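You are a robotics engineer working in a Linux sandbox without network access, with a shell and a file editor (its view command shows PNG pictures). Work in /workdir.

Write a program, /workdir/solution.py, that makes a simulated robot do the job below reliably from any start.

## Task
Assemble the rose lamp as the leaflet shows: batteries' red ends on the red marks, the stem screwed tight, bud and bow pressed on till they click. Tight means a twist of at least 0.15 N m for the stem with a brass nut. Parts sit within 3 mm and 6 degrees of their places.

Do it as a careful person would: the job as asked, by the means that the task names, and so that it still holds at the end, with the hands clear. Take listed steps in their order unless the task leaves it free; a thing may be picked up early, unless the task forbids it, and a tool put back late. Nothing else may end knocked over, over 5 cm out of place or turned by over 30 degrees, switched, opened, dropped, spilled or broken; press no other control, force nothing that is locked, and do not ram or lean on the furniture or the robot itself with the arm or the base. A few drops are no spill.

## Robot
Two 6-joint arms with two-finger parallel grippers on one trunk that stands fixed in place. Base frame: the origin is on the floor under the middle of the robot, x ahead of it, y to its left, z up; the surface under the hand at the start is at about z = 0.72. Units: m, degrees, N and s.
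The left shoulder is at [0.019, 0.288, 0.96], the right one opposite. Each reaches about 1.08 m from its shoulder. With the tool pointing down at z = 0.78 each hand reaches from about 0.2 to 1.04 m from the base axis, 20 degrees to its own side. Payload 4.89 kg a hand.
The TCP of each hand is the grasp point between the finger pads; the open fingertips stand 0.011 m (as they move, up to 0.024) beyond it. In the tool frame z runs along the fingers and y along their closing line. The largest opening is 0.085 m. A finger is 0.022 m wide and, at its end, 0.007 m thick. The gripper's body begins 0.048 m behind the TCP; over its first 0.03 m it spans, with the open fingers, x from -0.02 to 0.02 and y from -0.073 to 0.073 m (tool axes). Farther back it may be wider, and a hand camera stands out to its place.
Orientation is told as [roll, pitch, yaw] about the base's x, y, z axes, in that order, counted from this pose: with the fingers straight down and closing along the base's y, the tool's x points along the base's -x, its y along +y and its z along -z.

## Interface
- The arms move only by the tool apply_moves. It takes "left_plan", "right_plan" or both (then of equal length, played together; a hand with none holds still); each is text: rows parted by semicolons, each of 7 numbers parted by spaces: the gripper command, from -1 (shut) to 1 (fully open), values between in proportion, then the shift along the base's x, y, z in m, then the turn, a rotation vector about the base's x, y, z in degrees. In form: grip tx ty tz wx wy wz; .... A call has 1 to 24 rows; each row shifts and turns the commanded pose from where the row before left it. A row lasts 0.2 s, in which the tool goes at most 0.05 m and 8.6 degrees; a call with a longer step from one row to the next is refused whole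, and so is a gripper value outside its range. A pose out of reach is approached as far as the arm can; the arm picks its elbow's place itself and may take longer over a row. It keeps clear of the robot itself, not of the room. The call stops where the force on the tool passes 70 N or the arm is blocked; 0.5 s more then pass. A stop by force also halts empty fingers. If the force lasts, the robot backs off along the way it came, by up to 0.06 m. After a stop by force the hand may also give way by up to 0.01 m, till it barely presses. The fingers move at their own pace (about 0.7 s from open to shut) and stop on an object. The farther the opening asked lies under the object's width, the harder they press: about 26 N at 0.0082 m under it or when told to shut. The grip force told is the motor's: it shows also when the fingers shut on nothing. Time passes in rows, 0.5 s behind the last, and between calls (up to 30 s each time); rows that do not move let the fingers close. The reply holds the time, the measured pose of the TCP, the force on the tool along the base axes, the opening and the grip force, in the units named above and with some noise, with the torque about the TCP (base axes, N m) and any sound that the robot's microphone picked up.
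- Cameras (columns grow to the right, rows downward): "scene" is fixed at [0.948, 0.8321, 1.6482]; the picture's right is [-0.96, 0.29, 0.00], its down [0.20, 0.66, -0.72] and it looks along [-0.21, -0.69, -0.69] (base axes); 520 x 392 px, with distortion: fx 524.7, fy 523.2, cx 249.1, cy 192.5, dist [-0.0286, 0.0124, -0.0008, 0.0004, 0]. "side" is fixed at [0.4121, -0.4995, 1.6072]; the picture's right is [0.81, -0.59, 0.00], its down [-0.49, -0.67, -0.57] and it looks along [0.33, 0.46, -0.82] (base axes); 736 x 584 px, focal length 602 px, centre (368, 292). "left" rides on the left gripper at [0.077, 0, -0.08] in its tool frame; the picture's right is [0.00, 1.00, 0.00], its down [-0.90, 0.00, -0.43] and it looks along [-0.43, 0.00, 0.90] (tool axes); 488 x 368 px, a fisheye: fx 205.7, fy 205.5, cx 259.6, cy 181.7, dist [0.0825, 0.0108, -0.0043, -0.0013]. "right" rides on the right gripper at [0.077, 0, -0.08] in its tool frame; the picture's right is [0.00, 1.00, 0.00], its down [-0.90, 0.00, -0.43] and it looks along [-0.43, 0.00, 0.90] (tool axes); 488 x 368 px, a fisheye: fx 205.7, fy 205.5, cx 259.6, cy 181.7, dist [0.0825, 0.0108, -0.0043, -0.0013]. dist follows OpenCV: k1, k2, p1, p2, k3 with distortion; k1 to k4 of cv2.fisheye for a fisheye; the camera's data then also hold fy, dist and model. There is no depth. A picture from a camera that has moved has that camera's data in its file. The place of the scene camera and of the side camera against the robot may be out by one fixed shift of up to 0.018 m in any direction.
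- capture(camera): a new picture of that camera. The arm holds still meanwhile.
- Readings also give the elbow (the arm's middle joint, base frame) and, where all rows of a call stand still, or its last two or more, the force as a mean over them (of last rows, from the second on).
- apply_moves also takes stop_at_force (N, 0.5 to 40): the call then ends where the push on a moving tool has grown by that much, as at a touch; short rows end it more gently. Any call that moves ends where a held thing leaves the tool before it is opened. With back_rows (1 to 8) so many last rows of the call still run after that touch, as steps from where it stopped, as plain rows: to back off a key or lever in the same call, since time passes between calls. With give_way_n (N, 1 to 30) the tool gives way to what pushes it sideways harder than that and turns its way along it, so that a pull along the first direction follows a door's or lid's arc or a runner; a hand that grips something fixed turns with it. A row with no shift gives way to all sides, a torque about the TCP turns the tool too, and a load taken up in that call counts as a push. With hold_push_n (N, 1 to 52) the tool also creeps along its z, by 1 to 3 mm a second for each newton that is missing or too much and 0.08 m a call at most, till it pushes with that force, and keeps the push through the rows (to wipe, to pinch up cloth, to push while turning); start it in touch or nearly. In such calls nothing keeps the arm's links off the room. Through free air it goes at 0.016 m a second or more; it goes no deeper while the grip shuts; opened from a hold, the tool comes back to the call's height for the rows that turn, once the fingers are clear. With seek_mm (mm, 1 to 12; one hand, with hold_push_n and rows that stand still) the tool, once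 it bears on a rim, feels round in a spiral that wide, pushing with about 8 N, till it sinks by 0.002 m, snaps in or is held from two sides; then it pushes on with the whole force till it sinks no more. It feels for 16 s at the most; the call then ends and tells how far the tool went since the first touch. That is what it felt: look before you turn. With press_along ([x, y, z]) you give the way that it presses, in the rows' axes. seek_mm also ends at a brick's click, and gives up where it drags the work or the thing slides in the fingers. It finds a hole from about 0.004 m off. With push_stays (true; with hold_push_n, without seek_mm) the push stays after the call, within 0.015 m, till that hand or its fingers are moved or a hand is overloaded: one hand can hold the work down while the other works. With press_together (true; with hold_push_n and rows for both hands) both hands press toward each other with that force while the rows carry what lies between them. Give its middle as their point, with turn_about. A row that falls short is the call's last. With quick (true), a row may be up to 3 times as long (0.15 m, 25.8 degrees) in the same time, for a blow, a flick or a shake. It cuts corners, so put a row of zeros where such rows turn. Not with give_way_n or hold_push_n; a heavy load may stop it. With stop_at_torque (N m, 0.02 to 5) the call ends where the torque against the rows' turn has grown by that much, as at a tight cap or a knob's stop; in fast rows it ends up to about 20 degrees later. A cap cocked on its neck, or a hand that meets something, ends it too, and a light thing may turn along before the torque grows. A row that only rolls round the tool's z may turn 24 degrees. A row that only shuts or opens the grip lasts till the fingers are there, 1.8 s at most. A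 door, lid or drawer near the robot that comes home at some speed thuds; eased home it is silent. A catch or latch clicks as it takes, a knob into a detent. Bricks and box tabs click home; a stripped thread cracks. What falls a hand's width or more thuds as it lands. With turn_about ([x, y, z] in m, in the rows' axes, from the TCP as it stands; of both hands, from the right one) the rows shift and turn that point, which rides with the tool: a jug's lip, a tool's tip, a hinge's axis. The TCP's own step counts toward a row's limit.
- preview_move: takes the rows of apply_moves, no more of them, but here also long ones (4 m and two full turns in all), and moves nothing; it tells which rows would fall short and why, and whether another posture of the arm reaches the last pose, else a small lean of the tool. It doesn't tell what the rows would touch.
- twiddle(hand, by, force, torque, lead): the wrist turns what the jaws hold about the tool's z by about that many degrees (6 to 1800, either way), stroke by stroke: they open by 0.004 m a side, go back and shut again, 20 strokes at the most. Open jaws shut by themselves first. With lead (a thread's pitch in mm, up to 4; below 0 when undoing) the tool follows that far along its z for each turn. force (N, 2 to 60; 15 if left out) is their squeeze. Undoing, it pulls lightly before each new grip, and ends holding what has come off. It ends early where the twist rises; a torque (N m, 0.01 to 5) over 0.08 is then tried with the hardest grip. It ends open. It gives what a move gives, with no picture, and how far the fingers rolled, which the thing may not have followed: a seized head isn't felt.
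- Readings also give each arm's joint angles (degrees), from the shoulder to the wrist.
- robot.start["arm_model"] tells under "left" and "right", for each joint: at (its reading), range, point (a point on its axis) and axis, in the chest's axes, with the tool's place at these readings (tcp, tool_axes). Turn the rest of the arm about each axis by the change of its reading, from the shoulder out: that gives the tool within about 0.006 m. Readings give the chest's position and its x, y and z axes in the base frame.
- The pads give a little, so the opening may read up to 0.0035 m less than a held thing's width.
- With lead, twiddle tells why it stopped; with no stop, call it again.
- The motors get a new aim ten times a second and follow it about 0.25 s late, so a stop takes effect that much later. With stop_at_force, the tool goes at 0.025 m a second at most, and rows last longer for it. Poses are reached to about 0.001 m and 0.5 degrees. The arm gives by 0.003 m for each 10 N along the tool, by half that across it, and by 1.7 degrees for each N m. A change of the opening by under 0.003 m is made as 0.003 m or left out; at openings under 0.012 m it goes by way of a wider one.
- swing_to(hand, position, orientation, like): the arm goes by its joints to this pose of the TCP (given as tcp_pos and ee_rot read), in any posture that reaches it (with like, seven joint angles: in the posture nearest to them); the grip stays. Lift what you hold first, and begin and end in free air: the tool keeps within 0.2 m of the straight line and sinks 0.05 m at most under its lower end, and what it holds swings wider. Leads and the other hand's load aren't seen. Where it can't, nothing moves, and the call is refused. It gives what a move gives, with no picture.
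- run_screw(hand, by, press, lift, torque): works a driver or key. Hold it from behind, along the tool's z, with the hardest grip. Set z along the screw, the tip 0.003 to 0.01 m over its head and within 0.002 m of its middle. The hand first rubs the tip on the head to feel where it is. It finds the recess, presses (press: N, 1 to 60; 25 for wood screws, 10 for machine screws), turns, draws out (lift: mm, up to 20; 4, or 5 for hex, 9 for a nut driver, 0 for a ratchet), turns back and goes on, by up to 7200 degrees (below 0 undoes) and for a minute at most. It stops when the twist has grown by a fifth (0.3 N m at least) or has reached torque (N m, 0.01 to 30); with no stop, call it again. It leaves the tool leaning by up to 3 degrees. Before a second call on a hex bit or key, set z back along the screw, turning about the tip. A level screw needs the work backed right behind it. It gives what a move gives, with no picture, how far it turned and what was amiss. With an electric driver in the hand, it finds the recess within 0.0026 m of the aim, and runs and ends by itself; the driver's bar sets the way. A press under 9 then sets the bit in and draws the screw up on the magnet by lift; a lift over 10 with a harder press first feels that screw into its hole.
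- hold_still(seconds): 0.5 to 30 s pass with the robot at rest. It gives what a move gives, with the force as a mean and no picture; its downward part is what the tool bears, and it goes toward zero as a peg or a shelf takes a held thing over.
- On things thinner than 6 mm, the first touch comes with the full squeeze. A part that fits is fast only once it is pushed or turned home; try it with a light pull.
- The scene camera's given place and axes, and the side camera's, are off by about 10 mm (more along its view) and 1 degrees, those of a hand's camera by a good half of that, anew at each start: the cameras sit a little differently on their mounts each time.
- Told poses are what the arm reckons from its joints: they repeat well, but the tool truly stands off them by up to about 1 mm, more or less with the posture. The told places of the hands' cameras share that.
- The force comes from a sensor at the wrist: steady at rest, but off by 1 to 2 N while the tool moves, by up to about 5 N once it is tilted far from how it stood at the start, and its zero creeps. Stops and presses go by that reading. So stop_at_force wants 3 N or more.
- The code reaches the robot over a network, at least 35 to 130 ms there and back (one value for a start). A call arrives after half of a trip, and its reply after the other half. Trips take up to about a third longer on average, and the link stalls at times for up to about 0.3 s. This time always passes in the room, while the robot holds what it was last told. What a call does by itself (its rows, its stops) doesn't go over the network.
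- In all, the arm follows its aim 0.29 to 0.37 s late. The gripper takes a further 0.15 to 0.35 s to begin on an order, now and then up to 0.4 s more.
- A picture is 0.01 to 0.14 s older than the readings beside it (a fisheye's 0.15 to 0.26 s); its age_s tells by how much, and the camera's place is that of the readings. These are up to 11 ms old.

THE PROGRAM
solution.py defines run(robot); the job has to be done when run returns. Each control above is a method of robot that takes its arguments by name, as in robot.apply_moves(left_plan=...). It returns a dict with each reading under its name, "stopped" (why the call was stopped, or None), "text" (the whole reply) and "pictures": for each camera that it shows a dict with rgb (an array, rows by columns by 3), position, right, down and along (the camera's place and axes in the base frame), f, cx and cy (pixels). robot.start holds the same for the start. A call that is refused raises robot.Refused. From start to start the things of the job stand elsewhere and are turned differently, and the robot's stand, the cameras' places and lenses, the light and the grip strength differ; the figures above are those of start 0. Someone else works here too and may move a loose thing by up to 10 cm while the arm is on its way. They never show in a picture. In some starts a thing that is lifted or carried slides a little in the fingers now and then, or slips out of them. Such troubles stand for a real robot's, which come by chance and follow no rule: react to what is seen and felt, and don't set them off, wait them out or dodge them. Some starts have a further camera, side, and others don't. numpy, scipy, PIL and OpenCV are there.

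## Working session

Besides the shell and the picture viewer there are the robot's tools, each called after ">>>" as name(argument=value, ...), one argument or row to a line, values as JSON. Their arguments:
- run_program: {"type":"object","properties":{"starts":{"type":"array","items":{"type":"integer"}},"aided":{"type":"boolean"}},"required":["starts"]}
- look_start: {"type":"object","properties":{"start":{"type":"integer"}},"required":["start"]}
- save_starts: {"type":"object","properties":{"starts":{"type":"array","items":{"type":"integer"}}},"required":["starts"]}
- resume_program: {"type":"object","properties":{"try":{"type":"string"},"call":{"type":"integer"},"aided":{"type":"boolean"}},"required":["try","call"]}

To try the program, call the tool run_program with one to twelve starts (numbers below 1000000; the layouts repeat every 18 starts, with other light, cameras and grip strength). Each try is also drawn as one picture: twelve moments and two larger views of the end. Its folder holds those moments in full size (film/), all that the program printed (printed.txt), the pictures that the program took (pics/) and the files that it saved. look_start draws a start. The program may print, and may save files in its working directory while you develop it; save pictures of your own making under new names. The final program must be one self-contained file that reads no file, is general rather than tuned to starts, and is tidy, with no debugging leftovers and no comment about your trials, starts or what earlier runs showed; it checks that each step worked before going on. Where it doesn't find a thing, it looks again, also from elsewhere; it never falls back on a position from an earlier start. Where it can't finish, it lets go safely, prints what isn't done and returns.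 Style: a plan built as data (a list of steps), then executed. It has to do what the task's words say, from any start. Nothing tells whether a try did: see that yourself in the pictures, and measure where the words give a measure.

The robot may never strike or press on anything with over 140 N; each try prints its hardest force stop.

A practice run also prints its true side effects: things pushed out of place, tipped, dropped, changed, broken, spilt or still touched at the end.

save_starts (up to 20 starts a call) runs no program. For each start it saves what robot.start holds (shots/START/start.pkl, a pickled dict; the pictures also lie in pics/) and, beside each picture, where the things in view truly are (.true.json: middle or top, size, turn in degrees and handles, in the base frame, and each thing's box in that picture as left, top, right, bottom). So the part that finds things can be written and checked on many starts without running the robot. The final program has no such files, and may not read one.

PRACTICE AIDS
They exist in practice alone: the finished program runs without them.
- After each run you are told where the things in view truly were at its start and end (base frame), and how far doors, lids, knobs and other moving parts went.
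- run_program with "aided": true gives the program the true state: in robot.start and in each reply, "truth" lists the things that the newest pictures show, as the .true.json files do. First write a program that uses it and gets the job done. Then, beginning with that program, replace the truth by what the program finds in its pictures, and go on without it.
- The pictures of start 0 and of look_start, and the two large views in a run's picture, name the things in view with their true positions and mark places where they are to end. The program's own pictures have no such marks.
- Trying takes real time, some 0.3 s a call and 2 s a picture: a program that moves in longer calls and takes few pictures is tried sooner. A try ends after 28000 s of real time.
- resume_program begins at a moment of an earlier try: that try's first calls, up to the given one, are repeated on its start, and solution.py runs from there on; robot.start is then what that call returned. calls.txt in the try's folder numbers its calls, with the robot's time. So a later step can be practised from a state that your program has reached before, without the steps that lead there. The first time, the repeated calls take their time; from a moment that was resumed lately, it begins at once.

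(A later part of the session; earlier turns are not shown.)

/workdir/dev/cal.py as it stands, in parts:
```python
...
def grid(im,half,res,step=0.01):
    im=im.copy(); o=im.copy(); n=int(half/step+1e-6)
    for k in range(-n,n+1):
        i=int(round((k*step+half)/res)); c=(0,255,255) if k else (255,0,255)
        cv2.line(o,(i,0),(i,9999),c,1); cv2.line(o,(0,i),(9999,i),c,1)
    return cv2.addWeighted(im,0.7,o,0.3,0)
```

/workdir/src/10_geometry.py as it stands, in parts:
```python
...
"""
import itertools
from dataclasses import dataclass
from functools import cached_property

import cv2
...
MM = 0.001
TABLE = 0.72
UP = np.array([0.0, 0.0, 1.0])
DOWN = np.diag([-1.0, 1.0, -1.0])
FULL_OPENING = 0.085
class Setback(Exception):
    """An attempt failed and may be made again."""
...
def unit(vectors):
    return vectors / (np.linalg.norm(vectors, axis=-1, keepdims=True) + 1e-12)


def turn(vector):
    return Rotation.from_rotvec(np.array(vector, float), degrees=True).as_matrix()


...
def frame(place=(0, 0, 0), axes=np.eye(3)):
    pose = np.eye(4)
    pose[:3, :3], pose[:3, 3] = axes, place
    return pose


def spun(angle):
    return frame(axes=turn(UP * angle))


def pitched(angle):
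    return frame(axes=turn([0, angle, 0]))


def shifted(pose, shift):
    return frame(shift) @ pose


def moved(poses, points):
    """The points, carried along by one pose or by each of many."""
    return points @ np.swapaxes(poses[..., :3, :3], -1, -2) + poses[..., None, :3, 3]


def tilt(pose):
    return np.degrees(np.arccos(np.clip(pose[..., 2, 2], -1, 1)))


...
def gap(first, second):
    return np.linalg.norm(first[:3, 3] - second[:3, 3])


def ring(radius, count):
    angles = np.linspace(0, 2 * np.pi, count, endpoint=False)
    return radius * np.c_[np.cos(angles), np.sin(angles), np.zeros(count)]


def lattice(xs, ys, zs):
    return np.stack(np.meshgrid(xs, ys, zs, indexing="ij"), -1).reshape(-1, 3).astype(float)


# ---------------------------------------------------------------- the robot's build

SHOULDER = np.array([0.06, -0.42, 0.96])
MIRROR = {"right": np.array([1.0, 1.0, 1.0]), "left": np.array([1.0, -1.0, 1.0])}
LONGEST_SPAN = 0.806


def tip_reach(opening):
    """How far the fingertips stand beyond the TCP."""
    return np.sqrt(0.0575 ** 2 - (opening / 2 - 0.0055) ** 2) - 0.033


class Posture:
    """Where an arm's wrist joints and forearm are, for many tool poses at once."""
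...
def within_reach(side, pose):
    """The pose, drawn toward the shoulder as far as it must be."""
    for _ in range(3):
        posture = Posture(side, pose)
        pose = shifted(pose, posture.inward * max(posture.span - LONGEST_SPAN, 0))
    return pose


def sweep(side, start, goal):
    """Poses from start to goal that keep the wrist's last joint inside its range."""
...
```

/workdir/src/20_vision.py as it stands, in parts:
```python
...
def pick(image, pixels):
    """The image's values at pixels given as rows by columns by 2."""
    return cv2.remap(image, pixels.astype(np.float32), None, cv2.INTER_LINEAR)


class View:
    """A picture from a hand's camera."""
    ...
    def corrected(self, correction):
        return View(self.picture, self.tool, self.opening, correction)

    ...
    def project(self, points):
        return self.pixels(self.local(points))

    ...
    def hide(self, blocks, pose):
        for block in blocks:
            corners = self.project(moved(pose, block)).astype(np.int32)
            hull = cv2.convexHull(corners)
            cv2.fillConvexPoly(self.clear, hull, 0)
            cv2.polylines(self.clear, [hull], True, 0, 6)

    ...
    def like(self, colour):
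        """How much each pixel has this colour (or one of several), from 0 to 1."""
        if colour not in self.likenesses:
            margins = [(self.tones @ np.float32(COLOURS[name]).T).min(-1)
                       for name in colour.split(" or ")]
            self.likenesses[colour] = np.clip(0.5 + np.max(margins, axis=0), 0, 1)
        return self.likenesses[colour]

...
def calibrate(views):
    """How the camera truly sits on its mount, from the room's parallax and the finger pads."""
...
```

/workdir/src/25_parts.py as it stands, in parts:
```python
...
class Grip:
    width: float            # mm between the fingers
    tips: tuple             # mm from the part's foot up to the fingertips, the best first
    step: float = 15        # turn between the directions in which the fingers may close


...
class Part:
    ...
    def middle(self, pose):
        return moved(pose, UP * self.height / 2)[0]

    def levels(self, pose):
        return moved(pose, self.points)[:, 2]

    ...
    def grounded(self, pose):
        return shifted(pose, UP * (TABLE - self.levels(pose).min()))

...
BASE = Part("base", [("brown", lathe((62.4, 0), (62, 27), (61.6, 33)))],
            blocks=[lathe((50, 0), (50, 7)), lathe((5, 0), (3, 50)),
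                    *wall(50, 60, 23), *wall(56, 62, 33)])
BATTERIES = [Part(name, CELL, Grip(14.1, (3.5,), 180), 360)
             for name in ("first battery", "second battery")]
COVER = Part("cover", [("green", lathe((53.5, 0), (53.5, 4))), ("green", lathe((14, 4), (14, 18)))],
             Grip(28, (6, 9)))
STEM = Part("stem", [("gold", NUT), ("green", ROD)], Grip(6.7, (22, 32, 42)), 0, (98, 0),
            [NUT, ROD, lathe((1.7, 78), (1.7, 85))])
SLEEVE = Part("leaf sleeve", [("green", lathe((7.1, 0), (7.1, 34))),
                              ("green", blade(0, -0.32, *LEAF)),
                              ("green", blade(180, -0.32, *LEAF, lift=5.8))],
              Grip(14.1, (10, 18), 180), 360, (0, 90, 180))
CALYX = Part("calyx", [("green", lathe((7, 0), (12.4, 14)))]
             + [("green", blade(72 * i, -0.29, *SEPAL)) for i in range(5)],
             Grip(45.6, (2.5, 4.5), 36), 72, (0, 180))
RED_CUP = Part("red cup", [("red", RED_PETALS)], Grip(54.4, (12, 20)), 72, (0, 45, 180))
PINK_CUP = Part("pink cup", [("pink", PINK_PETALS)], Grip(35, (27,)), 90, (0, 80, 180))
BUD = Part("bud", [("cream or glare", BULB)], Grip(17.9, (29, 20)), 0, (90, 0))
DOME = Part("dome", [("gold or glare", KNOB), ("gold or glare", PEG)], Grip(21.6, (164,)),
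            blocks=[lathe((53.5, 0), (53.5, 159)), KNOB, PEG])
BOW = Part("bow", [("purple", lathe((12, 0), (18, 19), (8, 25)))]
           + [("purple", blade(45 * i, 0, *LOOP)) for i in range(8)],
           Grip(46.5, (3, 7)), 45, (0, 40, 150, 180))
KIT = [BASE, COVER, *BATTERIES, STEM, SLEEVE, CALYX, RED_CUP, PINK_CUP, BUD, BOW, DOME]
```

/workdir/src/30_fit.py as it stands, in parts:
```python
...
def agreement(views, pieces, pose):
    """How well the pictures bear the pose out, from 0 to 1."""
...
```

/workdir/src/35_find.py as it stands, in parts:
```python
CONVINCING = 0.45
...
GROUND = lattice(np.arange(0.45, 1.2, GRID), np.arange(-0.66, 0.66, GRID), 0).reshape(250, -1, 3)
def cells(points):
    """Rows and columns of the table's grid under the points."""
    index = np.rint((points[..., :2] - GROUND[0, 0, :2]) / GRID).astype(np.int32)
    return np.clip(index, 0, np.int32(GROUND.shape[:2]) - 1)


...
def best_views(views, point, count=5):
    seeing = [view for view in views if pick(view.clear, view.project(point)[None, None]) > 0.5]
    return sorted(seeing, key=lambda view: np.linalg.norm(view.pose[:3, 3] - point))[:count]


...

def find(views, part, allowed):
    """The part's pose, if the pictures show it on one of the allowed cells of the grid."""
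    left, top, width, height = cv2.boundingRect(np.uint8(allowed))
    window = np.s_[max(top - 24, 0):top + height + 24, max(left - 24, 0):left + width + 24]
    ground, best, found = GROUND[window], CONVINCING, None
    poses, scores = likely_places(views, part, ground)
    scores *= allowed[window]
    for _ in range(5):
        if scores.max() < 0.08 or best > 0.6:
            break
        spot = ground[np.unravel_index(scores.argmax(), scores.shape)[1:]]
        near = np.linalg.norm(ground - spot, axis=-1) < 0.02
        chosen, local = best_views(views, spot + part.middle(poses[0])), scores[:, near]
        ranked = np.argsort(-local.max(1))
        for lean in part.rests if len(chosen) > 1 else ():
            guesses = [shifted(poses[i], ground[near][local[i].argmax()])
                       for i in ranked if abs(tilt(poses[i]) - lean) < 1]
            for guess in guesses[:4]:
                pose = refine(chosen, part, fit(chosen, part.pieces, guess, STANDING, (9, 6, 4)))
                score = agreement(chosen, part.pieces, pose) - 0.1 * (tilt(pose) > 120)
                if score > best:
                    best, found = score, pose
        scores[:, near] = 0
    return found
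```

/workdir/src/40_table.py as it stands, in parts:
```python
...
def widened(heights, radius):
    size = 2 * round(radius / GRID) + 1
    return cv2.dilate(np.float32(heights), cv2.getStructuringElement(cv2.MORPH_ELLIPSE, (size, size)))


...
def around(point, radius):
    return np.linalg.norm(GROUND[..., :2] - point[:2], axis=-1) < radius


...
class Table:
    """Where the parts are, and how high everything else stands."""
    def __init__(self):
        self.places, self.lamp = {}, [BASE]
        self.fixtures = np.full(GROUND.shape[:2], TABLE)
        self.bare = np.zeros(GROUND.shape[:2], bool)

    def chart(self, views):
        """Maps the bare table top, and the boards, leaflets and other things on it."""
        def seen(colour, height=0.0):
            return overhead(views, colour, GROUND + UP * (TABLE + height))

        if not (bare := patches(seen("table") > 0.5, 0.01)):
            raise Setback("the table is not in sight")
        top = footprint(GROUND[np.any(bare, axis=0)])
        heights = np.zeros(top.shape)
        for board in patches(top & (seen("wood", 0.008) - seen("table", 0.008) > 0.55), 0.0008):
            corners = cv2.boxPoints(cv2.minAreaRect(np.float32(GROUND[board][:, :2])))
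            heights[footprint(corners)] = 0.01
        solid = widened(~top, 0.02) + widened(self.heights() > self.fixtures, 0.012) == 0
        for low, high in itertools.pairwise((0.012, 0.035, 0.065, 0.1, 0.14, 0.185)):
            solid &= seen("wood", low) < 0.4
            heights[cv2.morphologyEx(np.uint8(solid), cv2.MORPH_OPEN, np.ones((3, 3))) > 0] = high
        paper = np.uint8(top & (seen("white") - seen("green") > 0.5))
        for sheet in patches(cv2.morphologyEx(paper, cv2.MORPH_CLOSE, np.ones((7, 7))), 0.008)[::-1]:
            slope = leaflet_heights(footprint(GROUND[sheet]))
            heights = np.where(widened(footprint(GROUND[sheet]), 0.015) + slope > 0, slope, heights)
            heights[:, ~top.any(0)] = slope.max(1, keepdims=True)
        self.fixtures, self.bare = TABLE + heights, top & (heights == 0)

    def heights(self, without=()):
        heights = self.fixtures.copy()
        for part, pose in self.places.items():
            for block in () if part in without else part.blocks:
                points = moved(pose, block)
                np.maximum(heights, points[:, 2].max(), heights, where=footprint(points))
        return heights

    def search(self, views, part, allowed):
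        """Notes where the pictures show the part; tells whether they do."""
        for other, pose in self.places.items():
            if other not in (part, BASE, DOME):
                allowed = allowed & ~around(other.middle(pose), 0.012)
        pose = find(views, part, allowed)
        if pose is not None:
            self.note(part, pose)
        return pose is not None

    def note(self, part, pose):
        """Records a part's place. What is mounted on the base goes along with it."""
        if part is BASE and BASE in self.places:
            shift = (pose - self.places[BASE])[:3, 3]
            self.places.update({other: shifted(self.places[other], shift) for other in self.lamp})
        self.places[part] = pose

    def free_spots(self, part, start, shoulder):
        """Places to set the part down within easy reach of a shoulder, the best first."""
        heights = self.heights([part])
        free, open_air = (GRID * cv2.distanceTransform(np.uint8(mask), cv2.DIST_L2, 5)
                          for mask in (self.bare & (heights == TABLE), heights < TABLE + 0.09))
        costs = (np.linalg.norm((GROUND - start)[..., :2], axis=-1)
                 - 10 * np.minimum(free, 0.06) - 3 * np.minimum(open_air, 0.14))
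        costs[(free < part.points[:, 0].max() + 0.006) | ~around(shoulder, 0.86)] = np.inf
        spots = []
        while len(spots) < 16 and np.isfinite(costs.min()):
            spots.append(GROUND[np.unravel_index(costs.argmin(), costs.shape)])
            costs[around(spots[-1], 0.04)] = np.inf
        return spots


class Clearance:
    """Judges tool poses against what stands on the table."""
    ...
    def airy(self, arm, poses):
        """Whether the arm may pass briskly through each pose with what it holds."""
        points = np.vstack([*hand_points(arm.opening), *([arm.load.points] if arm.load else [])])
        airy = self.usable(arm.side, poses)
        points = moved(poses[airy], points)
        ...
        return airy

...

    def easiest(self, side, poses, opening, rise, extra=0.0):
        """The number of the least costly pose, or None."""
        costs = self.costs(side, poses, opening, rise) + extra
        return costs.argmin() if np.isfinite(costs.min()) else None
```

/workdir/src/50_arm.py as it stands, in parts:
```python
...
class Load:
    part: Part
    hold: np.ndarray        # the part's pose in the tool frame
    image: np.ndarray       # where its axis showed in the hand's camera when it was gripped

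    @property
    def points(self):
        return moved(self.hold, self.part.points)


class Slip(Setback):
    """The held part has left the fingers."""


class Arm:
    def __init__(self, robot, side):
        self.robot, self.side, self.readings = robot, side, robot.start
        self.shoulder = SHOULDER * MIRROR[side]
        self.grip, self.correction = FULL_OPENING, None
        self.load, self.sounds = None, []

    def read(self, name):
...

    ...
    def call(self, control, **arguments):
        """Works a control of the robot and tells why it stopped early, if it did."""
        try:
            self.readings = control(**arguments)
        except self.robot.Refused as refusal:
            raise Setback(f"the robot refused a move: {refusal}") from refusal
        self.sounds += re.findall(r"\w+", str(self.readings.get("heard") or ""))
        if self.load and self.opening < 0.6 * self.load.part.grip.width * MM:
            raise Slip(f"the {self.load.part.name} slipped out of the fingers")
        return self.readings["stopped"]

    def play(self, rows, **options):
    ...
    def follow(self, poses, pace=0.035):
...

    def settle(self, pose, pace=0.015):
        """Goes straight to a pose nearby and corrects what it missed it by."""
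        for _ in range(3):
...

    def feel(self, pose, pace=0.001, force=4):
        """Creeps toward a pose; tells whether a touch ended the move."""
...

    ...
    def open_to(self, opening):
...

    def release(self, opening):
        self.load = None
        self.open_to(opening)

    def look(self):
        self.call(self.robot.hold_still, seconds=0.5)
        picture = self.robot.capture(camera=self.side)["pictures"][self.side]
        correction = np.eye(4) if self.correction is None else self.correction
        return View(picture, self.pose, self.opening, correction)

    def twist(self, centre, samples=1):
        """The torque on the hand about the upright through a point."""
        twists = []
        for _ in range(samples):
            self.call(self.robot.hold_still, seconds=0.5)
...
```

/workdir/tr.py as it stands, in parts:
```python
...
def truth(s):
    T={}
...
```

```bash
cd /workdir && python - <<'E'
s=open('src/10_geometry.py').read()
s=s.replace("import itertools\n","import itertools\nimport re\nfrom contextlib import suppress\n")
s=s.replace('''

# ---------------------------------------------------------------- the robot's build
''','''

def spiral(step, rounds):
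    """Level offsets, from the middle outward."""
    return np.vstack([ring(step * i, max(6 * i, 1)) for i in range(rounds + 1)])


SPINS = np.array([spun(angle) for angle in range(0, 360, 15)])


# ---------------------------------------------------------------- the robot's build
''')
s=s.replace("LONGEST_SPAN = 0.806\n","LONGEST_SPAN = 0.806\nCAMERA, CAMERA_AXIS = np.array([0.077, 0, -0.08]), np.array([-0.43, 0, 0.9])\n")
open('src/10_geometry.py','w').write(s.rstrip()+'\n')

s=open('src/15_hand.py').read()
s+='''

def pinch(opening, height, pitch=0, bite=11):
    """A tool pose in a part's frame. The fingertips stand at the height and reach past the
    part's axis by the bite. All in mm."""
    aside = np.copysign(1, pitch) * (11 * abs(np.cos(np.radians(pitch))) - bite)
    return (shifted(pitched(pitch), np.array([aside, 0, height]) * MM)
            @ frame(UP * tip_reach(opening * MM), DOWN))
'''
open('src/15_hand.py','w').write(s)

s=open('src/25_parts.py').read()
s=s.replace('''    step: float = 15 ''','''    waist: float            # the same for a hand that comes from the side
    step: float = 15 ''')
for a,b in (("Grip(14.1, (3.5,), 180)","Grip(14.1, (3.5,), 9, 180)"),("Grip(28, (6, 9))","Grip(28, (6, 9), 13)"),("Grip(6.7, (22, 32, 42))","Grip(6.7, (24, 34), 22)"),
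  ("Grip(14.1, (10, 18), 180)","Grip(14.1, (10, 18), 27, 180)"),("(2.5, 4.5), 36","(2.5, 4.5), 7, 36"),("Grip(54.4, (12, 20))","Grip(54.4, (12, 20), 18)"),("Grip(35, (27,))","Grip(35, (27,), 22)"),
  ("Grip(17.9, (29, 20))","Grip(17.9, (29.5,), 18)"),("Grip(21.6, (164,))","Grip(21.6, (164,), 170)"),("Grip(46.5, (3, 7))","Grip(46.5, (3, 7), 10)")):
    assert a in s,a; s=s.replace(a,b)
s=s.replace('''    def levels(self''','''    def focus(self, pose):
        """The point to aim a camera at."""
        return moved(pose, np.vstack([points for _, points in self.pieces])).mean(0)

    def levels(self''')
open('src/25_parts.py','w').write(s)

s=open('src/35_find.py').read()
s=s.replace('''def find(views, part, allowed):
    """The part's pose, if the pictures show it on one of the allowed cells of the grid."""''','''def find(views, part, allowed, raised):
    """The part's pose, if the pictures show it on an allowed cell, about so far above the table."""''')
s=s.replace("ground, best, found = GROUND[window], CONVINCING","ground, best, found = GROUND[window] + UP * raised, CONVINCING")
s=s.replace("spot + part.middle(poses[0])","spot + part.focus(poses[0])")
s=s.replace("if score > best:","if score > best and allowed[tuple(cells(part.middle(pose)))]:")
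s+='''

def bay_heading(view, base):
    """The base's pose, turned so that x points to the red marks of an empty battery bay."""
    poses = np.array([frame(base[:3, 3]) @ spun(angle) for angle in np.arange(0, 360, 0.5)])

    def share(colour, x, y, z):
        points = moved(poses, (spiral(1.5, 2) + [x, y, z]) * MM)
        return pick(view.like(colour), view.project(points)).mean(1)

    crosses, squares = share("red", 30, -9, 8), share("red", 18, -BAY, 10)
    crosses, squares = crosses + np.roll(crosses, 360), squares + np.roll(squares, 360)
    if (crosses * squares).max() < 0.5:
        raise Setback("the red marks are not in sight")
    best = np.argmax(crosses * squares - share("white", -8, -BAY, 20))
    near = np.arange(-28, 29)
    return poses[best] @ spun(np.average(near / 2, weights=crosses.take(best + near, mode="wrap")))
'''
open('src/35_find.py','w').write(s)
s=open('src/25_parts.py').read()
s=s.replace("LEAF = ","BAY = 28.5                  # mm from the base's axis to the middle of a battery\nLEAF = ")
open('src/25_parts.py','w').write(s)

s=open('src/40_table.py').read()
s=s.replace("self.fixtures = np.full(GROUND.shape[:2], TABLE)","self.fixtures = np.full(GROUND.shape[:2], TABLE + 0.2)")
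s=s.replace("        solid = widened(~top, 0.02) + widened(self.heights() > self.fixtures, 0.012) == 0","        solid = widened(~top, 0.02) + widened(self.part_heights(), 0.012) == 0")
s=s.replace('''    def heights(self, without=()):
        heights = self.fixtures.copy()
''','''    def heights(self, without):
        return np.maximum(self.fixtures, self.part_heights(without))

    def part_heights(self, without=()):
        heights = np.zeros(GROUND.shape[:2])
''')
s=s.replace("def search(self, views, part, allowed):","def search(self, views, part, allowed, raised=0.0):").replace("find(views, part, allowed)","find(views, part, allowed, raised)")
open('src/40_table.py','w').write(s)

s=open('src/50_arm.py').read()
s=s.replace('''    image: np.ndarray       # where its axis showed in the hand's camera when it was gripped
''','''    seen: np.ndarray        # the same as the hand's camera showed it after the grip
    lean: float             # the tilt at which it can be set down
''')
s=s.replace('''class Slip(Setback):
    """The held part has left the fingers."""


''','')
s=s.replace('''    def __init__(self, robot, side):
        self.robot, self.side, self.readings = robot, side, robot.start''','''    def __init__(self, robot, side, table):
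        self.robot, self.side, self.table, self.readings = robot, side, table, robot.start''')
s=s.replace('''            raise Slip(f"the {self.load.part.name} slipped out of the fingers")''','''            raise Setback(f"the {self.unload().name} slipped out of the fingers")''')
s=s.replace('''    def release(self, opening):
        self.load = None
        self.open_to(opening)
''','''    def unload(self):
        load, self.load = self.load, None
        self.table.note(load.part, self.pose @ load.hold)
        return load.part

    def release(self, slack):
        self.unload()
        self.open_to(self.opening + slack)
''')
s=s.replace('''        return View(picture, self.pose, self.opening, correction)
''','''        view = View(picture, self.pose, self.opening, correction)
        return view
''').replace('''        view = View(picture, self.pose, self.opening, correction)
        return view
''','''        return View(picture, self.pose, self.opening, correction)

    def effort(self, poses):
        """A cost for how far the wrist must roll to each pose."""
        return abs(Posture(self.side, poses).roll - Posture(self.side, self.pose).roll) / 400
''')
open('src/50_arm.py','w').write(s)
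E
cat > src/60_shop.py <<'E'


# ---------------------------------------------------------------- looking, moving and carrying

# Poses of the right hand as x, y, z, spin and pitch; the left hand mirrors them.
PARKED = (0.42, -0.5, 1.0, 0, 0)
LOOKOUTS = [(0.55, -0.45, 1.08, 0, 0), (0.8, -0.42, 1.04, -50, 0), (0.85, -0.25, 1.0, 60, 10),
            (0.7, -0.2, 1.0, 130, 10), (0.8, -0.05, 1.0, 10, 0), (0.64, -0.1, 1.0, -40, 10),
            (0.58, 0.12, 1.06, 20, 0)]


@dataclass
class Grasp:
    arm: Arm
    pose: np.ndarray
    opening: float
    rise: float             # how far above the pose the fingers are clear of the part
    lean: float             # the tilt at which the part can be set down
    direct: bool            # whether it can go straight onto the lamp


def ways_to_grip(part, pose):
    """Tool poses that grip the part, each with its pitch, a tilt to set the part down at,
    whether the grip is true enough for mounting, and a cost."""
    grip, lies = part.grip, tilt(pose)
    spins = np.arange(0, 360, grip.step)
    if 30 < lies < 150:
        spins = np.degrees(np.arctan2(pose[2, 1], pose[2, 0])) + np.r_[-15:16:15, 165:196:15]
    pitches = (0, 10, 20, 30, 40, 50, 60, 75, 90, 105, 120, 135, 160, 180)
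    for pitch, bite in itertools.product(np.union1d(pitches, np.negative(pitches)), (11, 7, 4.5)):
        slant = abs(pitch)
        lean = 0 if slant <= 60 else 80 if lies > 120 and slant <= 135 else lies
        heights = np.add(grip.tips, 11 * np.sin(np.radians(slant))) if slant <= 20 else [grip.waist]
        for (rank, height), spin in itertools.product(enumerate(heights), spins):
            tool = pose @ spun(spin) @ pinch(grip.width, height, pitch, bite)
            if tilt(tool) > 118:
                cost = ((180 - tilt(tool)) ** 2 + (slant - lean) ** 2) / 45 ** 2 + lean / 20
                true = lies < 1 and slant <= 20 and bite == 11
                yield tool, slant, lean, true, cost + 0.3 * rank + (11 - bite) / 15


class Workshop:
    def __init__(self, robot):
        self.table, self.chance, self.failures = Table(), np.random.default_rng(0), 0
        self.arms = [Arm(robot, side, self.table) for side in ("left", "right")]

    def nearest(self, point):
        return min(self.arms, key=lambda arm: np.linalg.norm(arm.shoulder - point))

    @property
    def fitter(self):
        """The arm that reaches the lamp best."""
        return self.nearest(self.table.places[BASE][:3, 3])

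    def station(self, arm, x, y, z, spin, pitch):
        mirror = MIRROR[arm.side]
        pose = spun(spin * mirror[1]) @ pitched(pitch) @ frame(axes=DOWN)
        return within_reach(arm.side, shifted(pose, mirror * [x, y, z]))

    def park(self, arm):
        if gap(arm.pose, self.station(arm, *PARKED)) > 0.02:
            self.route(arm, self.station(arm, *PARKED))

    def route(self, arm, goal):
        """Goes up, across at the lowest free level, and down to the goal."""
        clearance, ends = Clearance(self.table), (arm.pose, goal)
        for level in np.arange(min(end[2, 3] for end in ends), 1.25, 0.015):
            up, over = (within_reach(arm.side, shifted(end, UP * max(level - end[2, 3], 0)))
                        for end in ends)
            across = np.array([up, *sweep(arm.side, up, over)])
            if clearance.airy(arm, across).all():
                return arm.follow([up, *across, over, goal])
        raise Setback(f"the {arm.side} arm has no free way")

    def travel(self, arm, goal):
        self.park(next(other for other in self.arms if other is not arm))
        self.route(arm, goal)

    def look_at(self, arm, point, nearer=0.0, aside=0.0):
        """A picture of the point from above, the camera so much nearer to the arm and aside."""
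        inward = unit((arm.shoulder - point) * [1, 1, 0])
        pulls = lattice((0, 0.03, 0.06, 0.1, 0.15), 0, np.arange(0.17, 0.46, 0.03))
        eyes = point + (pulls + [nearer, aside, 0]) @ [inward, np.cross(UP, inward), UP]
        attitudes = [arm.pose[:3, :3]] if arm.load else [turn([0, pitch, 0]) @ DOWN
                                                         for pitch in (0, -20, 20)]
        hands = np.concatenate([SPINS @ frame(axes=axes) @ frame(-CAMERA) for axes in attitudes])
        poses = np.concatenate([shifted(hands, eye) for eye in eyes])
        costs = np.repeat(pulls @ [20, 0, 8], len(hands)) - tilt(poses) / 25 + arm.effort(poses)
        rays = unit(moved(np.linalg.inv(poses), point[None])[:, 0] - CAMERA)
        shown = (rays @ CAMERA_AXIS > 0.82) & (rays[:, 0] > (-0.1 if arm.load else -0.55))
        poses, clearance = poses[shown][np.argsort(costs[shown])], Clearance(self.table)
        for batch in np.array_split(poses, 30):
            for pose in batch[clearance.airy(arm, batch)]:
                self.travel(arm, pose)
                return arm.look()
        raise Setback("there is no free place to look from")

    def inspect(self, arm, point):
        return [self.look_at(arm, point, *offset)
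                for offset in ((0.005, 0.055), (0.065, 0), (0.005, -0.055))]

    def survey(self):
        """Looks over the whole table, finds the loose parts and charts the rest."""
        views = []
        for arm in self.arms:
            own = []
            for lookout in LOOKOUTS:
                detour = self.chance.uniform(-1, 1, 5) * [0.02, 0.04, 0, 15, 0]
                self.travel(arm, self.station(arm, *lookout + detour * (arm.correction is not None)))
                arm.open_to(FULL_OPENING)
                own.append(arm.look())
            if arm.correction is None:
                arm.correction = calibrate(own)
            views += [view.corrected(arm.correction) for view in own]
        loose = [part for part in KIT if part not in self.table.lamp]
        for part in loose:
            self.table.places.pop(part, None)
        for part in (BASE, *loose):
            self.table.search(views, part, np.ones(GROUND.shape[:2], bool))
        self.table.chart(views)

    def locate(self, part):
        """Finds a loose part from close by, and notes which of its neighbours have moved."""
        table = self.table
        for _ in range(4):
            if part not in table.places:
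                self.survey()
            if part not in table.places:
                break
            point, raised = part.focus(table.places[part]), part.levels(table.places[part]).min() - TABLE
            views = self.inspect(self.nearest(point), point)
            if not any(table.search(views, part, around(point, radius), level)
                       for radius, level in ((0.02, raised), (0.25, 0), (0.25, 0.027))):
                del table.places[part]
            elif (np.linalg.norm(part.focus(table.places[part]) - point) < 0.02 and
                  min(agreement([view], part.pieces, table.places[part]) for view in views) > 0.3):
                return table.recheck(views, point)
        raise Setback(f"the {part.name} was not found")

    def sight(self, arm, part):
        """Measures where a part of the lamp is from straight above; gives the picture."""
        for _ in range(3):
            known = self.table.places[part]
            view = self.look_at(arm, part.focus(known))
            free = view.corrected(arm.correction)
            if arm.load:
                free.hide(arm.load.part.blocks, view.tool @ arm.load.hold)
            pose = fit([free], part.pieces, known, SLIDING, (8, 5, 3, 3))
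            if agreement([free], part.pieces, pose) < 0.4:
                self.table.search(self.inspect(arm, part.focus(known)), BASE, around(known[:3, 3], 0.25))
                continue
            self.table.note(part, pose)
            if gap(known, pose) < 0.006:
                return view
        raise Setback(f"the {part.name} is not in sight")

    def stands(self, part, hold, lean, spots):
        """Tool poses that set the held part on one of the spots, and a cost for each."""
        tool = np.linalg.inv(hold)
        pose = part.grounded(frame(axes=turn(lean * unit(np.cross(UP, tool[:3, 2])))))
        poses = np.concatenate([shifted(SPINS @ pose @ tool, spot) for spot in spots])
        return poses, np.repeat(0.06 * np.arange(len(spots)), len(SPINS)) + (poses @ hold)[:, 0, 2]

    def choose_grasp(self, step):
        """The best grip that takes the step's part to the lamp, or to a handier place."""
        part, pose = step.part, self.table.places[step.part]
        tools, slants, leans, true, costs = map(np.array, zip(*ways_to_grip(part, pose)))
        costs = costs + self.chance.uniform(0, 0.3 * self.failures, len(costs))
        rise, clearance = min(np.ptp(part.levels(pose)), 0.07) + 0.012, Clearance(self.table, [part])
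        spots, options = self.table.free_spots(part, pose[:3, 3], self.fitter.shoulder), []
        for arm, slack in itertools.product(self.arms, (16, 8)):
            opening = (part.grip.width + slack) * MM
            total = costs + clearance.costs(arm.side, tools, opening, rise) - slack / 16
            for i in np.flatnonzero(np.isfinite(total)):
                if true[i] and slants[i] <= step.slant * (arm is self.fitter):
                    options.append((total[i] + slants[i] / 20, arm, i, opening, True))
                options.append((total[i] + 2, arm, i, opening, False))
        for _, arm, i, opening, direct in sorted(options, key=lambda option: option[0])[:300]:
            hold = np.linalg.inv(tools[i]) @ pose
            if direct:
                way = step.way_in(self.table, arm, hold)
            else:
                way = clearance.easiest(arm, *self.stands(part, hold, leans[i], spots), opening, 0.07)
            if way is not None:
                return Grasp(arm, tools[i], opening, rise, leans[i], direct)
        raise Setback(f"no hand can get at the {part.name}")

    def take(self, part, grasp):
        arm, pose = grasp.arm, self.table.places[part]
        arm.open_to(grasp.opening)
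        self.hover(arm, grasp.pose, grasp.rise)
        view = arm.look()
        seen = fit([view], part.pieces, pose, SLIDING, (6, 4, 3))
        if gap(seen, pose) > 0.005 or agreement([view], part.pieces, seen) < 0.3:
            raise Setback(f"the {part.name} has moved")
        if arm.feel(grasp.pose, 0.002, 5):
            if gap(arm.pose, grasp.pose) > 0.003:
                arm.rise(grasp.rise)
                raise Setback(f"something is in the way of the {part.name}")
            arm.follow([shifted(arm.pose, UP * 0.002)])
        arm.open_to(0)
        if abs(arm.opening / MM - part.grip.width) > 1.5 + 0.06 * part.grip.width:
            arm.open_to(grasp.opening)
            arm.rise(grasp.rise)
            raise Setback(f"the fingers did not close well on the {part.name}")
        seen = fit([arm.look()], part.pieces, pose, SLIDING, (6, 4, 3, 3))
        arm.load = Load(part, *np.linalg.inv(arm.pose) @ [pose, seen], grasp.lean)
        del self.table.places[part]
        arm.rise(0.02)

    def hover(self, arm, pose, rise):
        self.travel(arm, shifted(pose, UP * rise))
        arm.settle(shifted(pose, UP * rise))

    def put_down(self, arm):
        load = arm.load
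        spots = self.table.free_spots(load.part, arm.pose[:3, 3], self.fitter.shoulder)
        poses, costs = self.stands(load.part, load.hold, load.lean, spots)
        pose = Clearance(self.table).easiest(arm, poses, costs, arm.opening + 0.014, 0.07)
        if pose is None:
            raise Setback(f"there is no room to set the {load.part.name} down")
        self.hover(arm, pose, 0.02)
        arm.feel(shifted(pose, -UP * 0.005))
        arm.release(0.014)
        arm.rise(0.07)

    def fetch(self, step):
        """Gets the step's part into a hand that can mount it; gives that arm."""
        for _ in range(4):
            self.locate(step.part)
            grasp = self.choose_grasp(step)
            self.take(step.part, grasp)
            if grasp.direct:
                return grasp.arm
            self.put_down(grasp.arm)
        raise Setback(f"the {step.part.name} could not be stood up within reach")

    def free_hands(self):
        """Sets down whatever is held: on a free spot, or else on what lies below it."""
        for arm in self.arms:
            with suppress(Setback):
                if arm.load:
                    self.put_down(arm)
            with suppress(Setback):
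                if arm.load:
                    arm.feel(shifted(arm.pose, UP * (TABLE - arm.pose[2, 3])), 0.003)
                    arm.release(0.014)
                    arm.rise(0.07)

    def carry_out(self, step):
        for self.failures in range(ATTEMPTS):
            try:
                step.do(self)
                return True
            except Setback as setback:
                print(f"Setback at '{step.words}': {setback}.")
                self.free_hands()
        return False
E
cat > src/70_steps.py <<'E'


# ---------------------------------------------------------------- the steps

@dataclass
class Survey:
    words: str

    def do(self, shop):
        shop.survey()
        missing = [part.name for part in KIT if part not in shop.table.places]
        if BASE.name in missing or missing and shop.failures < 2:
            raise Setback(f"not found: {', '.join(missing)}")


@dataclass
class Mount:
    """Lowers a part onto the lamp, feels for its way in and gauges how it sits. In mm."""
    words: str
    part: Part
    seat: float             # its foot above the table when it is home
    entry: float            # with its foot below this it has found its way in
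    gauge: float = 0        # the opening at which the fingertips bear on its top
    slack: float = 8        # how far the fingers open to let go
    guide: Part = BASE      # what it is centred on
    slant = 20              # how far the hand may lean, for the sake of reach
    pushes = (12, 25)       # N, in turn, for as long as it is not home

    def do(self, shop):
        table = shop.table
        if not (self.over_seat(table) and self.secure(shop, shop.fitter)):
            arm = shop.fetch(self)
            self.aim(shop, arm)
            self.insert(shop, arm)
            self.let_go(table, arm)
            if not self.secure(shop, arm):
                raise Setback(f"the {self.part.name} is not home")
        table.lamp.append(self.part)

    def home(self, table):
        return frame([*table.places[self.guide][:2, 3], TABLE + self.seat * MM])

    def seats(self, table):
        return self.home(table) @ SPINS

    def rise(self, table):
        """How far above its seat the part is clear of the lamp."""
        top = max(part.levels(table.places[part]).max() for part in table.lamp)
        return top + 0.012 - self.home(table)[2, 3]

    def over_seat(self, table):
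        pose = table.places.get(self.part)
        return pose is not None and np.hypot(*(pose - self.home(table))[:2, 3]) < 0.006

    def way_in(self, table, arm, hold):
        """The tool's pose with the part home, or None."""
        opening = (self.part.grip.width + self.slack) * MM
        clearance = Clearance(table, [self.part, *table.lamp])
        return clearance.easiest(arm, self.seats(table) @ np.linalg.inv(hold), 0, opening, self.rise(table))

    def aim(self, shop, arm):
        view, load = shop.sight(arm, self.guide), arm.load
        expected = view.tool @ load.seen
        seen = fit([view], self.part.pieces, expected, SLIDING, (8, 5, 3, 3))
        if gap(seen, expected) > (1.2 + 0.4 * shop.failures) * MM:
            raise Setback(f"the {self.part.name} has slid in the fingers")
        return view

    def insert(self, shop, arm):
        pose = self.way_in(shop.table, arm, arm.load.hold)
        if pose is None:
            raise Setback("the lamp is out of reach")
        shop.hover(arm, pose, self.rise(shop.table))
        entered = self.probe(arm, pose, spiral(0.0012, 3), self.entry - self.seat)
        if entered is None:
            raise Setback(f"the {self.part.name} does not find its way in")
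        return entered

    def probe(self, arm, pose, offsets, shortfall):
        """Tries the offsets until the hand gets within the shortfall of the pose's height."""
        for offset in offsets:
            goal = shifted(pose, offset)
            if offset.any():
                arm.follow([shifted(arm.pose, UP * 0.002)])
                arm.settle(shifted(goal, UP * (arm.pose - goal)[2, 3]))
            arm.feel(shifted(goal, -UP * 0.002))
            if (arm.pose - goal)[2, 3] < shortfall * MM:
                return goal
        return None

    def let_go(self, table, arm):
        arm.release(self.slack * MM)
        self.withdraw(table, arm)

    def withdraw(self, table, arm):
        top = max(part.levels(table.places[part]).max() for part in (self.part, *table.lamp))
        arm.rise(top + 0.036 - arm.pose[2, 3])

    def is_home(self, arm, excess):
        return abs(excess) < 0.0022

    def secure(self, shop, arm):
        """Touches the part's top, and presses on it if need be; tells whether it is home."""
        table, height = shop.table, self.part.height / MM
        slants = np.array([0, -10, 10, -20, 20])
        seats, rise = self.seats(table), max(self.rise(table) - self.part.height, 0) + 0.03
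        poses = np.concatenate([seats @ pinch(self.gauge, height + 9 * np.sin(np.radians(abs(slant))), slant, 19 if slant else 11)
                                for slant in slants])
        pose = Clearance(table, [self.part, *table.lamp]).easiest(
            arm, poses, np.repeat(abs(slants) / 5, len(seats)), self.gauge * MM, rise)
        if pose is None:
            raise Setback("the lamp is out of reach")
        arm.open_to(self.gauge * MM)
        shop.hover(arm, pose, rise)
        arm.feel(shifted(pose, -UP * 0.005))
        for push in self.pushes:
            excess = (arm.pose - pose)[2, 3]
            if excess > -0.0035 and not self.is_home(arm, excess):
                arm.play(np.zeros((10, 6)), hold_push_n=push, press_along=[0, 0, -1])
        excess = (arm.pose - pose)[2, 3]
        table.note(self.part, shifted(self.home(table), UP * excess))
        arm.rise(rise)
        return self.is_home(arm, excess)


class LayBattery(Mount):
    def do(self, shop):
        if not self.over_seat(shop.table):
            self.find_bay(shop.table, shop.sight(shop.fitter, BASE))
        super().do(shop)

    def find_bay(self, table, view):
        table.note(BASE, bay_heading(view, table.places[BASE]))

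    def home(self, table):
        return table.places[BASE] @ frame(np.array([0, -BAY, self.seat]) * MM)

    def seats(self, table):
        return self.home(table)[None]

    def aim(self, shop, arm):
        bay = self.home(shop.table)
        view = super().aim(shop, arm)
        self.find_bay(shop.table, view)

    def secure(self, shop, arm):
        if not super().secure(shop, arm):
            return False
        view = shop.sight(arm, BASE)
        home = self.home(shop.table)
        seen = fit([view], self.part.pieces, home, SLIDING, (4, 3, 3))
        return gap(seen, home) < 0.003 and agreement([view], self.part.pieces, seen) > 0.4


class ScrewOn(Mount):
    slant = 0
    pushes = ()

    def let_go(self, table, arm):
        arm.unload()
        for _ in range(6):
            if arm.call(arm.robot.twiddle, hand=arm.side, by=720, force=15, torque=0.2, lead=1.0):
                break
        arm.open_to(0.02)
        self.withdraw(table, arm)


class Thread(Mount):
    """Slides a part down the stem."""

    def insert(self, shop, arm):
        pose = super().insert(shop, arm)
        if (arm.pose - pose)[2, 3] > 0.003:
            self.probe(arm, pose, ring(0.0007, 6), 3)


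class ClickOn(Mount):
    pushes = (30, 45, 52)

    def insert(self, shop, arm):
        arm.sounds.clear()
        super().insert(shop, arm)

    def is_home(self, arm, excess):
        catches = [sound for sound in arm.sounds if sound in ("snap", "click", "pop")]
        return super().is_home(arm, excess) and bool(catches) and catches[-1] != "pop"


@dataclass
class Tighten:
    """Turns the stem by its nut, bearing down so that the base cannot turn along."""
    words: str
    torque: float           # N m

    def do(self, shop):
        arm, table = shop.fitter, shop.table
        shop.sight(arm, BASE)
        nut = np.array([*table.places[BASE][:2, 3], TABLE + 0.0445])
        poses = frame(nut) @ SPINS @ pinch(25.4, 0, -15, 12.7)
        spare = np.roll(Posture(arm.side, poses).reachable, 2) & (Posture(arm.side, poses).roll < 120)
        pose = Clearance(table, table.lamp).easiest(arm, poses[spare], 0, 0.034, 0.095)
        if pose is None:
            raise Setback("the nut is out of reach")
        arm.open_to(0.034)
        shop.hover(arm, pose, 0.095)
        try:
            arm.feel(pose, 0.002, 5)
            self.wrench(arm, nut, pose, 0.004 + 0.001 * shop.failures)
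        finally:
            arm.open_to(0.034)
            arm.rise(0.095)

    def wrench(self, arm, nut, pose, press):
        zero = arm.twist(nut, 8)
        arm.open_to(0)
        if gap(arm.pose, pose) > 0.003 or not 0.024 < arm.opening < 0.0268:
            raise Setback("the fingers are not on the nut")
        arm.play([[0, 0, -press, 0, 0, 0]])
        for _ in range(12):
            arm.play([[0, 0, 0, 0, 0, -1.5]] * 2, turn_about=(nut - arm.pose[:3, 3]).tolist())
            if all(arm.twist(nut, samples) - zero > self.torque for samples in (1, 5)):
                return
        raise Setback("the nut is not tight yet")


ATTEMPTS = 6
PLAN = [
    Survey("find the parts"),
    LayBattery("lay in the first battery", BATTERIES[0], seat=8, entry=10, slack=3.2),
    LayBattery("lay in the second battery", BATTERIES[1], seat=8, entry=10, slack=3.2),
    Mount("put the cover in", COVER, seat=23, entry=27, gauge=14),
    ScrewOn("screw the stem on", STEM, seat=41, entry=48.5),
    Tighten("tighten the stem", torque=0.21),
    Thread("slide the leaf sleeve on", SLEEVE, seat=54, entry=122.5, gauge=10),
    Thread("slide the calyx on", CALYX, seat=88, entry=122.5, gauge=12),
    Thread("slide the red cup on", RED_CUP, seat=102, entry=122.5, gauge=46),
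    Thread("slide the pink cup on", PINK_CUP, seat=110, entry=122.5, gauge=28, slack=4),
    ClickOn("press the bud on", BUD, seat=119, entry=122.5),
    Mount("put the dome on", DOME, seat=27, entry=29.5),
    ClickOn("press the bow on", BOW, seat=206, entry=209.5, guide=DOME),
]


def run(robot):
    shop, steps = Workshop(robot), list(PLAN)
    while steps and shop.carry_out(steps[0]):
        print(f"Done: {steps.pop(0).words}.")
    for arm in shop.arms:
        with suppress(Setback):
            shop.park(arm)
    if steps:
        print(f"Not done: {'; '.join(step.words for step in steps)}.")
E
python - <<'E'
s=open('/workdir/src/40_table.py').read()
s=s.replace('''    def easiest(self, side, poses, opening, rise, extra=0.0):
        """The number of the least costly pose, or None."""
        costs = self.costs(side, poses, opening, rise) + extra
        return costs.argmin() if np.isfinite(costs.min()) else None
''','''    def easiest(self, arm, poses, extra, opening, rise):
        """The least costly pose, or None."""
        costs = self.costs(arm.side, poses, opening, rise) + arm.effort(poses) + extra
        return poses[costs.argmin()] if np.isfinite(costs).any() else None
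''')
s=s.replace('''    def note(self''','''    def recheck(self, views, point):
        """Looks again for loose parts near the point that are no longer where they were."""
        for part, pose in list(self.places.items()):
            seeing = best_views(views, part.focus(pose))
            if (part not in self.lamp and np.hypot(*(pose[:2, 3] - point[:2])) < 0.2
                    and len(seeing) > 1 and agreement(seeing, part.pieces, pose) < 0.2):
                self.search(views, part, around(pose[:3, 3], 0.15))

    def note(self''')
s=s.replace('''            costs[around(spots[-1], 0.04)] = np.inf
''','''            costs[around(spots[-1], 0.04)] = np.inf
        if not spots:
            raise Setback(f"the table has no free spot for the {part.name}")
''')
open('/workdir/src/40_table.py','w').write(s)
s=open('/workdir/src/70_steps.py').read()
s=s.replace('''        bay = self.home(shop.table)
        view = super().aim(shop, arm)
        self.find_bay(shop.table, view)
''','''        self.find_bay(shop.table, super().aim(shop, arm))
''')
open('/workdir/src/70_steps.py','w').write(s)
s=open('/workdir/src/35_find.py').read()
s=s.replace('''poses = np.array([frame(base[:3, 3]) @ spun(angle) for angle in np.arange(0, 360, 0.5)])''','''angles = np.arange(-180, 180, 0.5)
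    poses = np.array([base @ spun(angle) for angle in angles])''')
s=s.replace('''- share("white", -8, -BAY, 20))''','''- share("white", -8, -BAY, 20) - abs(angles) / 600)''')
open('/workdir/src/35_find.py','w').write(s)
E
cat > dev/trace.py <<'E'

import pickle as _pickle, time as _time, traceback as _tb
np.set_printoptions(precision=4,suppress=True,linewidth=200)
_TN={'base':'lamp base','first battery':'battery','second battery':'battery','stem':'brass','red cup':'red petal','pink cup':'pink petal','leaf sleeve':'sleeve'}
class _Recorder:
    def __init__(s, robot):
        s._r = robot; s.start = robot.start; s.Refused = robot.Refused
        s.f = open('log.pkl', 'wb'); s.n = 0; s.truth = {}; s.tag = ''; s.time=0
        s._log('start', {}, robot.start)
    def _log(s, name, k, r):
        r = dict(r); s.time=r.get('time',s.time)
        if name == 'start': r['pictures'] = {}
        _pickle.dump((name, k, r, s.tag), s.f); s.f.flush()
        tt = r.get('truth') or []
        tt = tt['things'] if isinstance(tt, dict) else tt
        new = {}
        for t in tt: new.setdefault(t['name'], []).append(t)
        if name in ('start', 'capture'): s.truth.update(new)
        extra = [x[:150] for x in r['text'].split('\n') if not x.startswith(('left_', 'right_', 'chest', 'time', 'taken','strokes')) and 'joints allow' not in x and 'changed by as much' not in x and 'stops so far' not in x]
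        if extra and name != 'start': print('  >>', s.n, r.get('time'), extra)
    def __getattr__(s, name):
        def call(**k):
            r = getattr(s._r, name)(**k); s.n += 1; s._log(name, k, r); return r
        return call
def _say(*a): print('   ',_R.n,*a)
def _err(part,pose):
    c=part.middle(pose); out=f'{part.name} {c.round(4)} tilt {tilt(pose):.0f}'
    T=[t for n in _R.truth if _TN.get(part.name,part.name) in n for t in _R.truth[n]]
    if T:
        t=min(T,key=lambda t:np.linalg.norm(t['centre']-c)); out+=f' | err {((c-t["centre"])/MM).round(1)} true tilt {t["tilt"]}'
        if part in (BASE,*BATTERIES): out+=f' yaw {np.degrees(np.arctan2(pose[1,0],pose[0,0])):.1f}/{t["yaw"]}'
    return out
def _wrap(cls,name,after):
    f=getattr(cls,name)
    def g(*a,**k):
        old=_R.tag; _R.tag=old+'/'+name
        try: r=f(*a,**k)
        finally: _R.tag=old
        try: after(r,*a,**k)
        except Exception: _tb.print_exc()
        return r
    setattr(cls,name,g)
def _state(shop): return dict(places={p.name:v for p,v in shop.table.places.items()},lamp=[p.name for p in shop.table.lamp],fixtures=shop.table.fixtures.astype(np.float32),bare=shop.table.bare,corr=[a.correction for a in shop.arms],n=_R.n)
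_wrap(Workshop,'survey',lambda r,s:_say('survey missing',[p.name for p in KIT if p not in s.table.places]))
_wrap(Workshop,'locate',lambda r,s,p:_say('locate',_err(p,s.table.places[p])))
_wrap(Workshop,'sight',lambda r,s,a,p:_say('sight',_err(p,s.table.places[p]),'cam',((r.pose-s.table.places[p])[:3,3]).round(2),'a %.2f'%agreement([r],p.pieces,s.table.places[p]),*(['drift',((np.linalg.inv(r.tool)@fit([r],a.load.part.pieces,r.tool@a.load.seen,SLIDING,(8,5,3,3))-a.load.seen)[:3,3]/MM).round(1),'\n          held',_err(a.load.part,a.pose@a.load.hold)] if a.load else [])))
_wrap(Workshop,'choose_grasp',lambda g,s,st:_say('grasp',g.arm.side,'direct' if g.direct else f'relay lean {g.lean:.0f}',f'tilt {180-tilt(g.pose):.0f} open {g.opening:.3f} roll {Posture(g.arm.side,g.pose).roll:.0f} cost {Clearance(s.table,[st.part]).costs(g.arm.side,g.pose[None],g.opening,g.rise)[0]:.2f}'))
_wrap(Workshop,'take',lambda r,s,p,g:_say('took',g.arm.opening,'seen-hold',((g.arm.load.seen-g.arm.load.hold)[:3,3]/MM).round(1)))
_wrap(Workshop,'put_down',lambda r,s,a:_say('put',a.pose[:3,3].round(3),f'tilt {180-tilt(a.pose):.0f}'))
_wrap(Arm,'feel',lambda r,a,p,*x:_say('feel',r,((a.pose-p)[:3,3]/MM).round(1),a.read('ft_force')) if r or 'take' not in _R.tag else 0)
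_wrap(Arm,'twist',lambda r,a,c,n=1:print(f'[{n}:{r:.2f}]',end=''))
_wrap(Mount,'secure',lambda r,st,s,a:_say('secure',r,'excess %.1f'%((s.table.places[st.part]-st.home(s.table))[2,3]/MM)))
_wrap(Workshop,'carry_out',lambda r,s,st:(_pickle.dump(_state(s),open('state%d.pkl'%PLAN.index(st),'wb')),_say('== t',_R.time,'real %.0f cpu %.0f'%(_time.time()-_T0,_time.process_time()))))
_run=run
def run(robot):
    global _R,_T0
    _R=_Recorder(robot); _T0=_time.time(); _run(_R)
E
cat > mk <<'E'
#!/bin/bash
cd /workdir; cat src/*.py > solution.py; [ "$1" = final ] || cat dev/trace.py $@ >> solution.py; python -m py_compile solution.py
E
chmod +x mk; ./mk; wc -l solution.py; df -h /workdir | tail -1
```

```text
1499 solution.py
/dev/vda        252G  2.4G   79G   3% /
```

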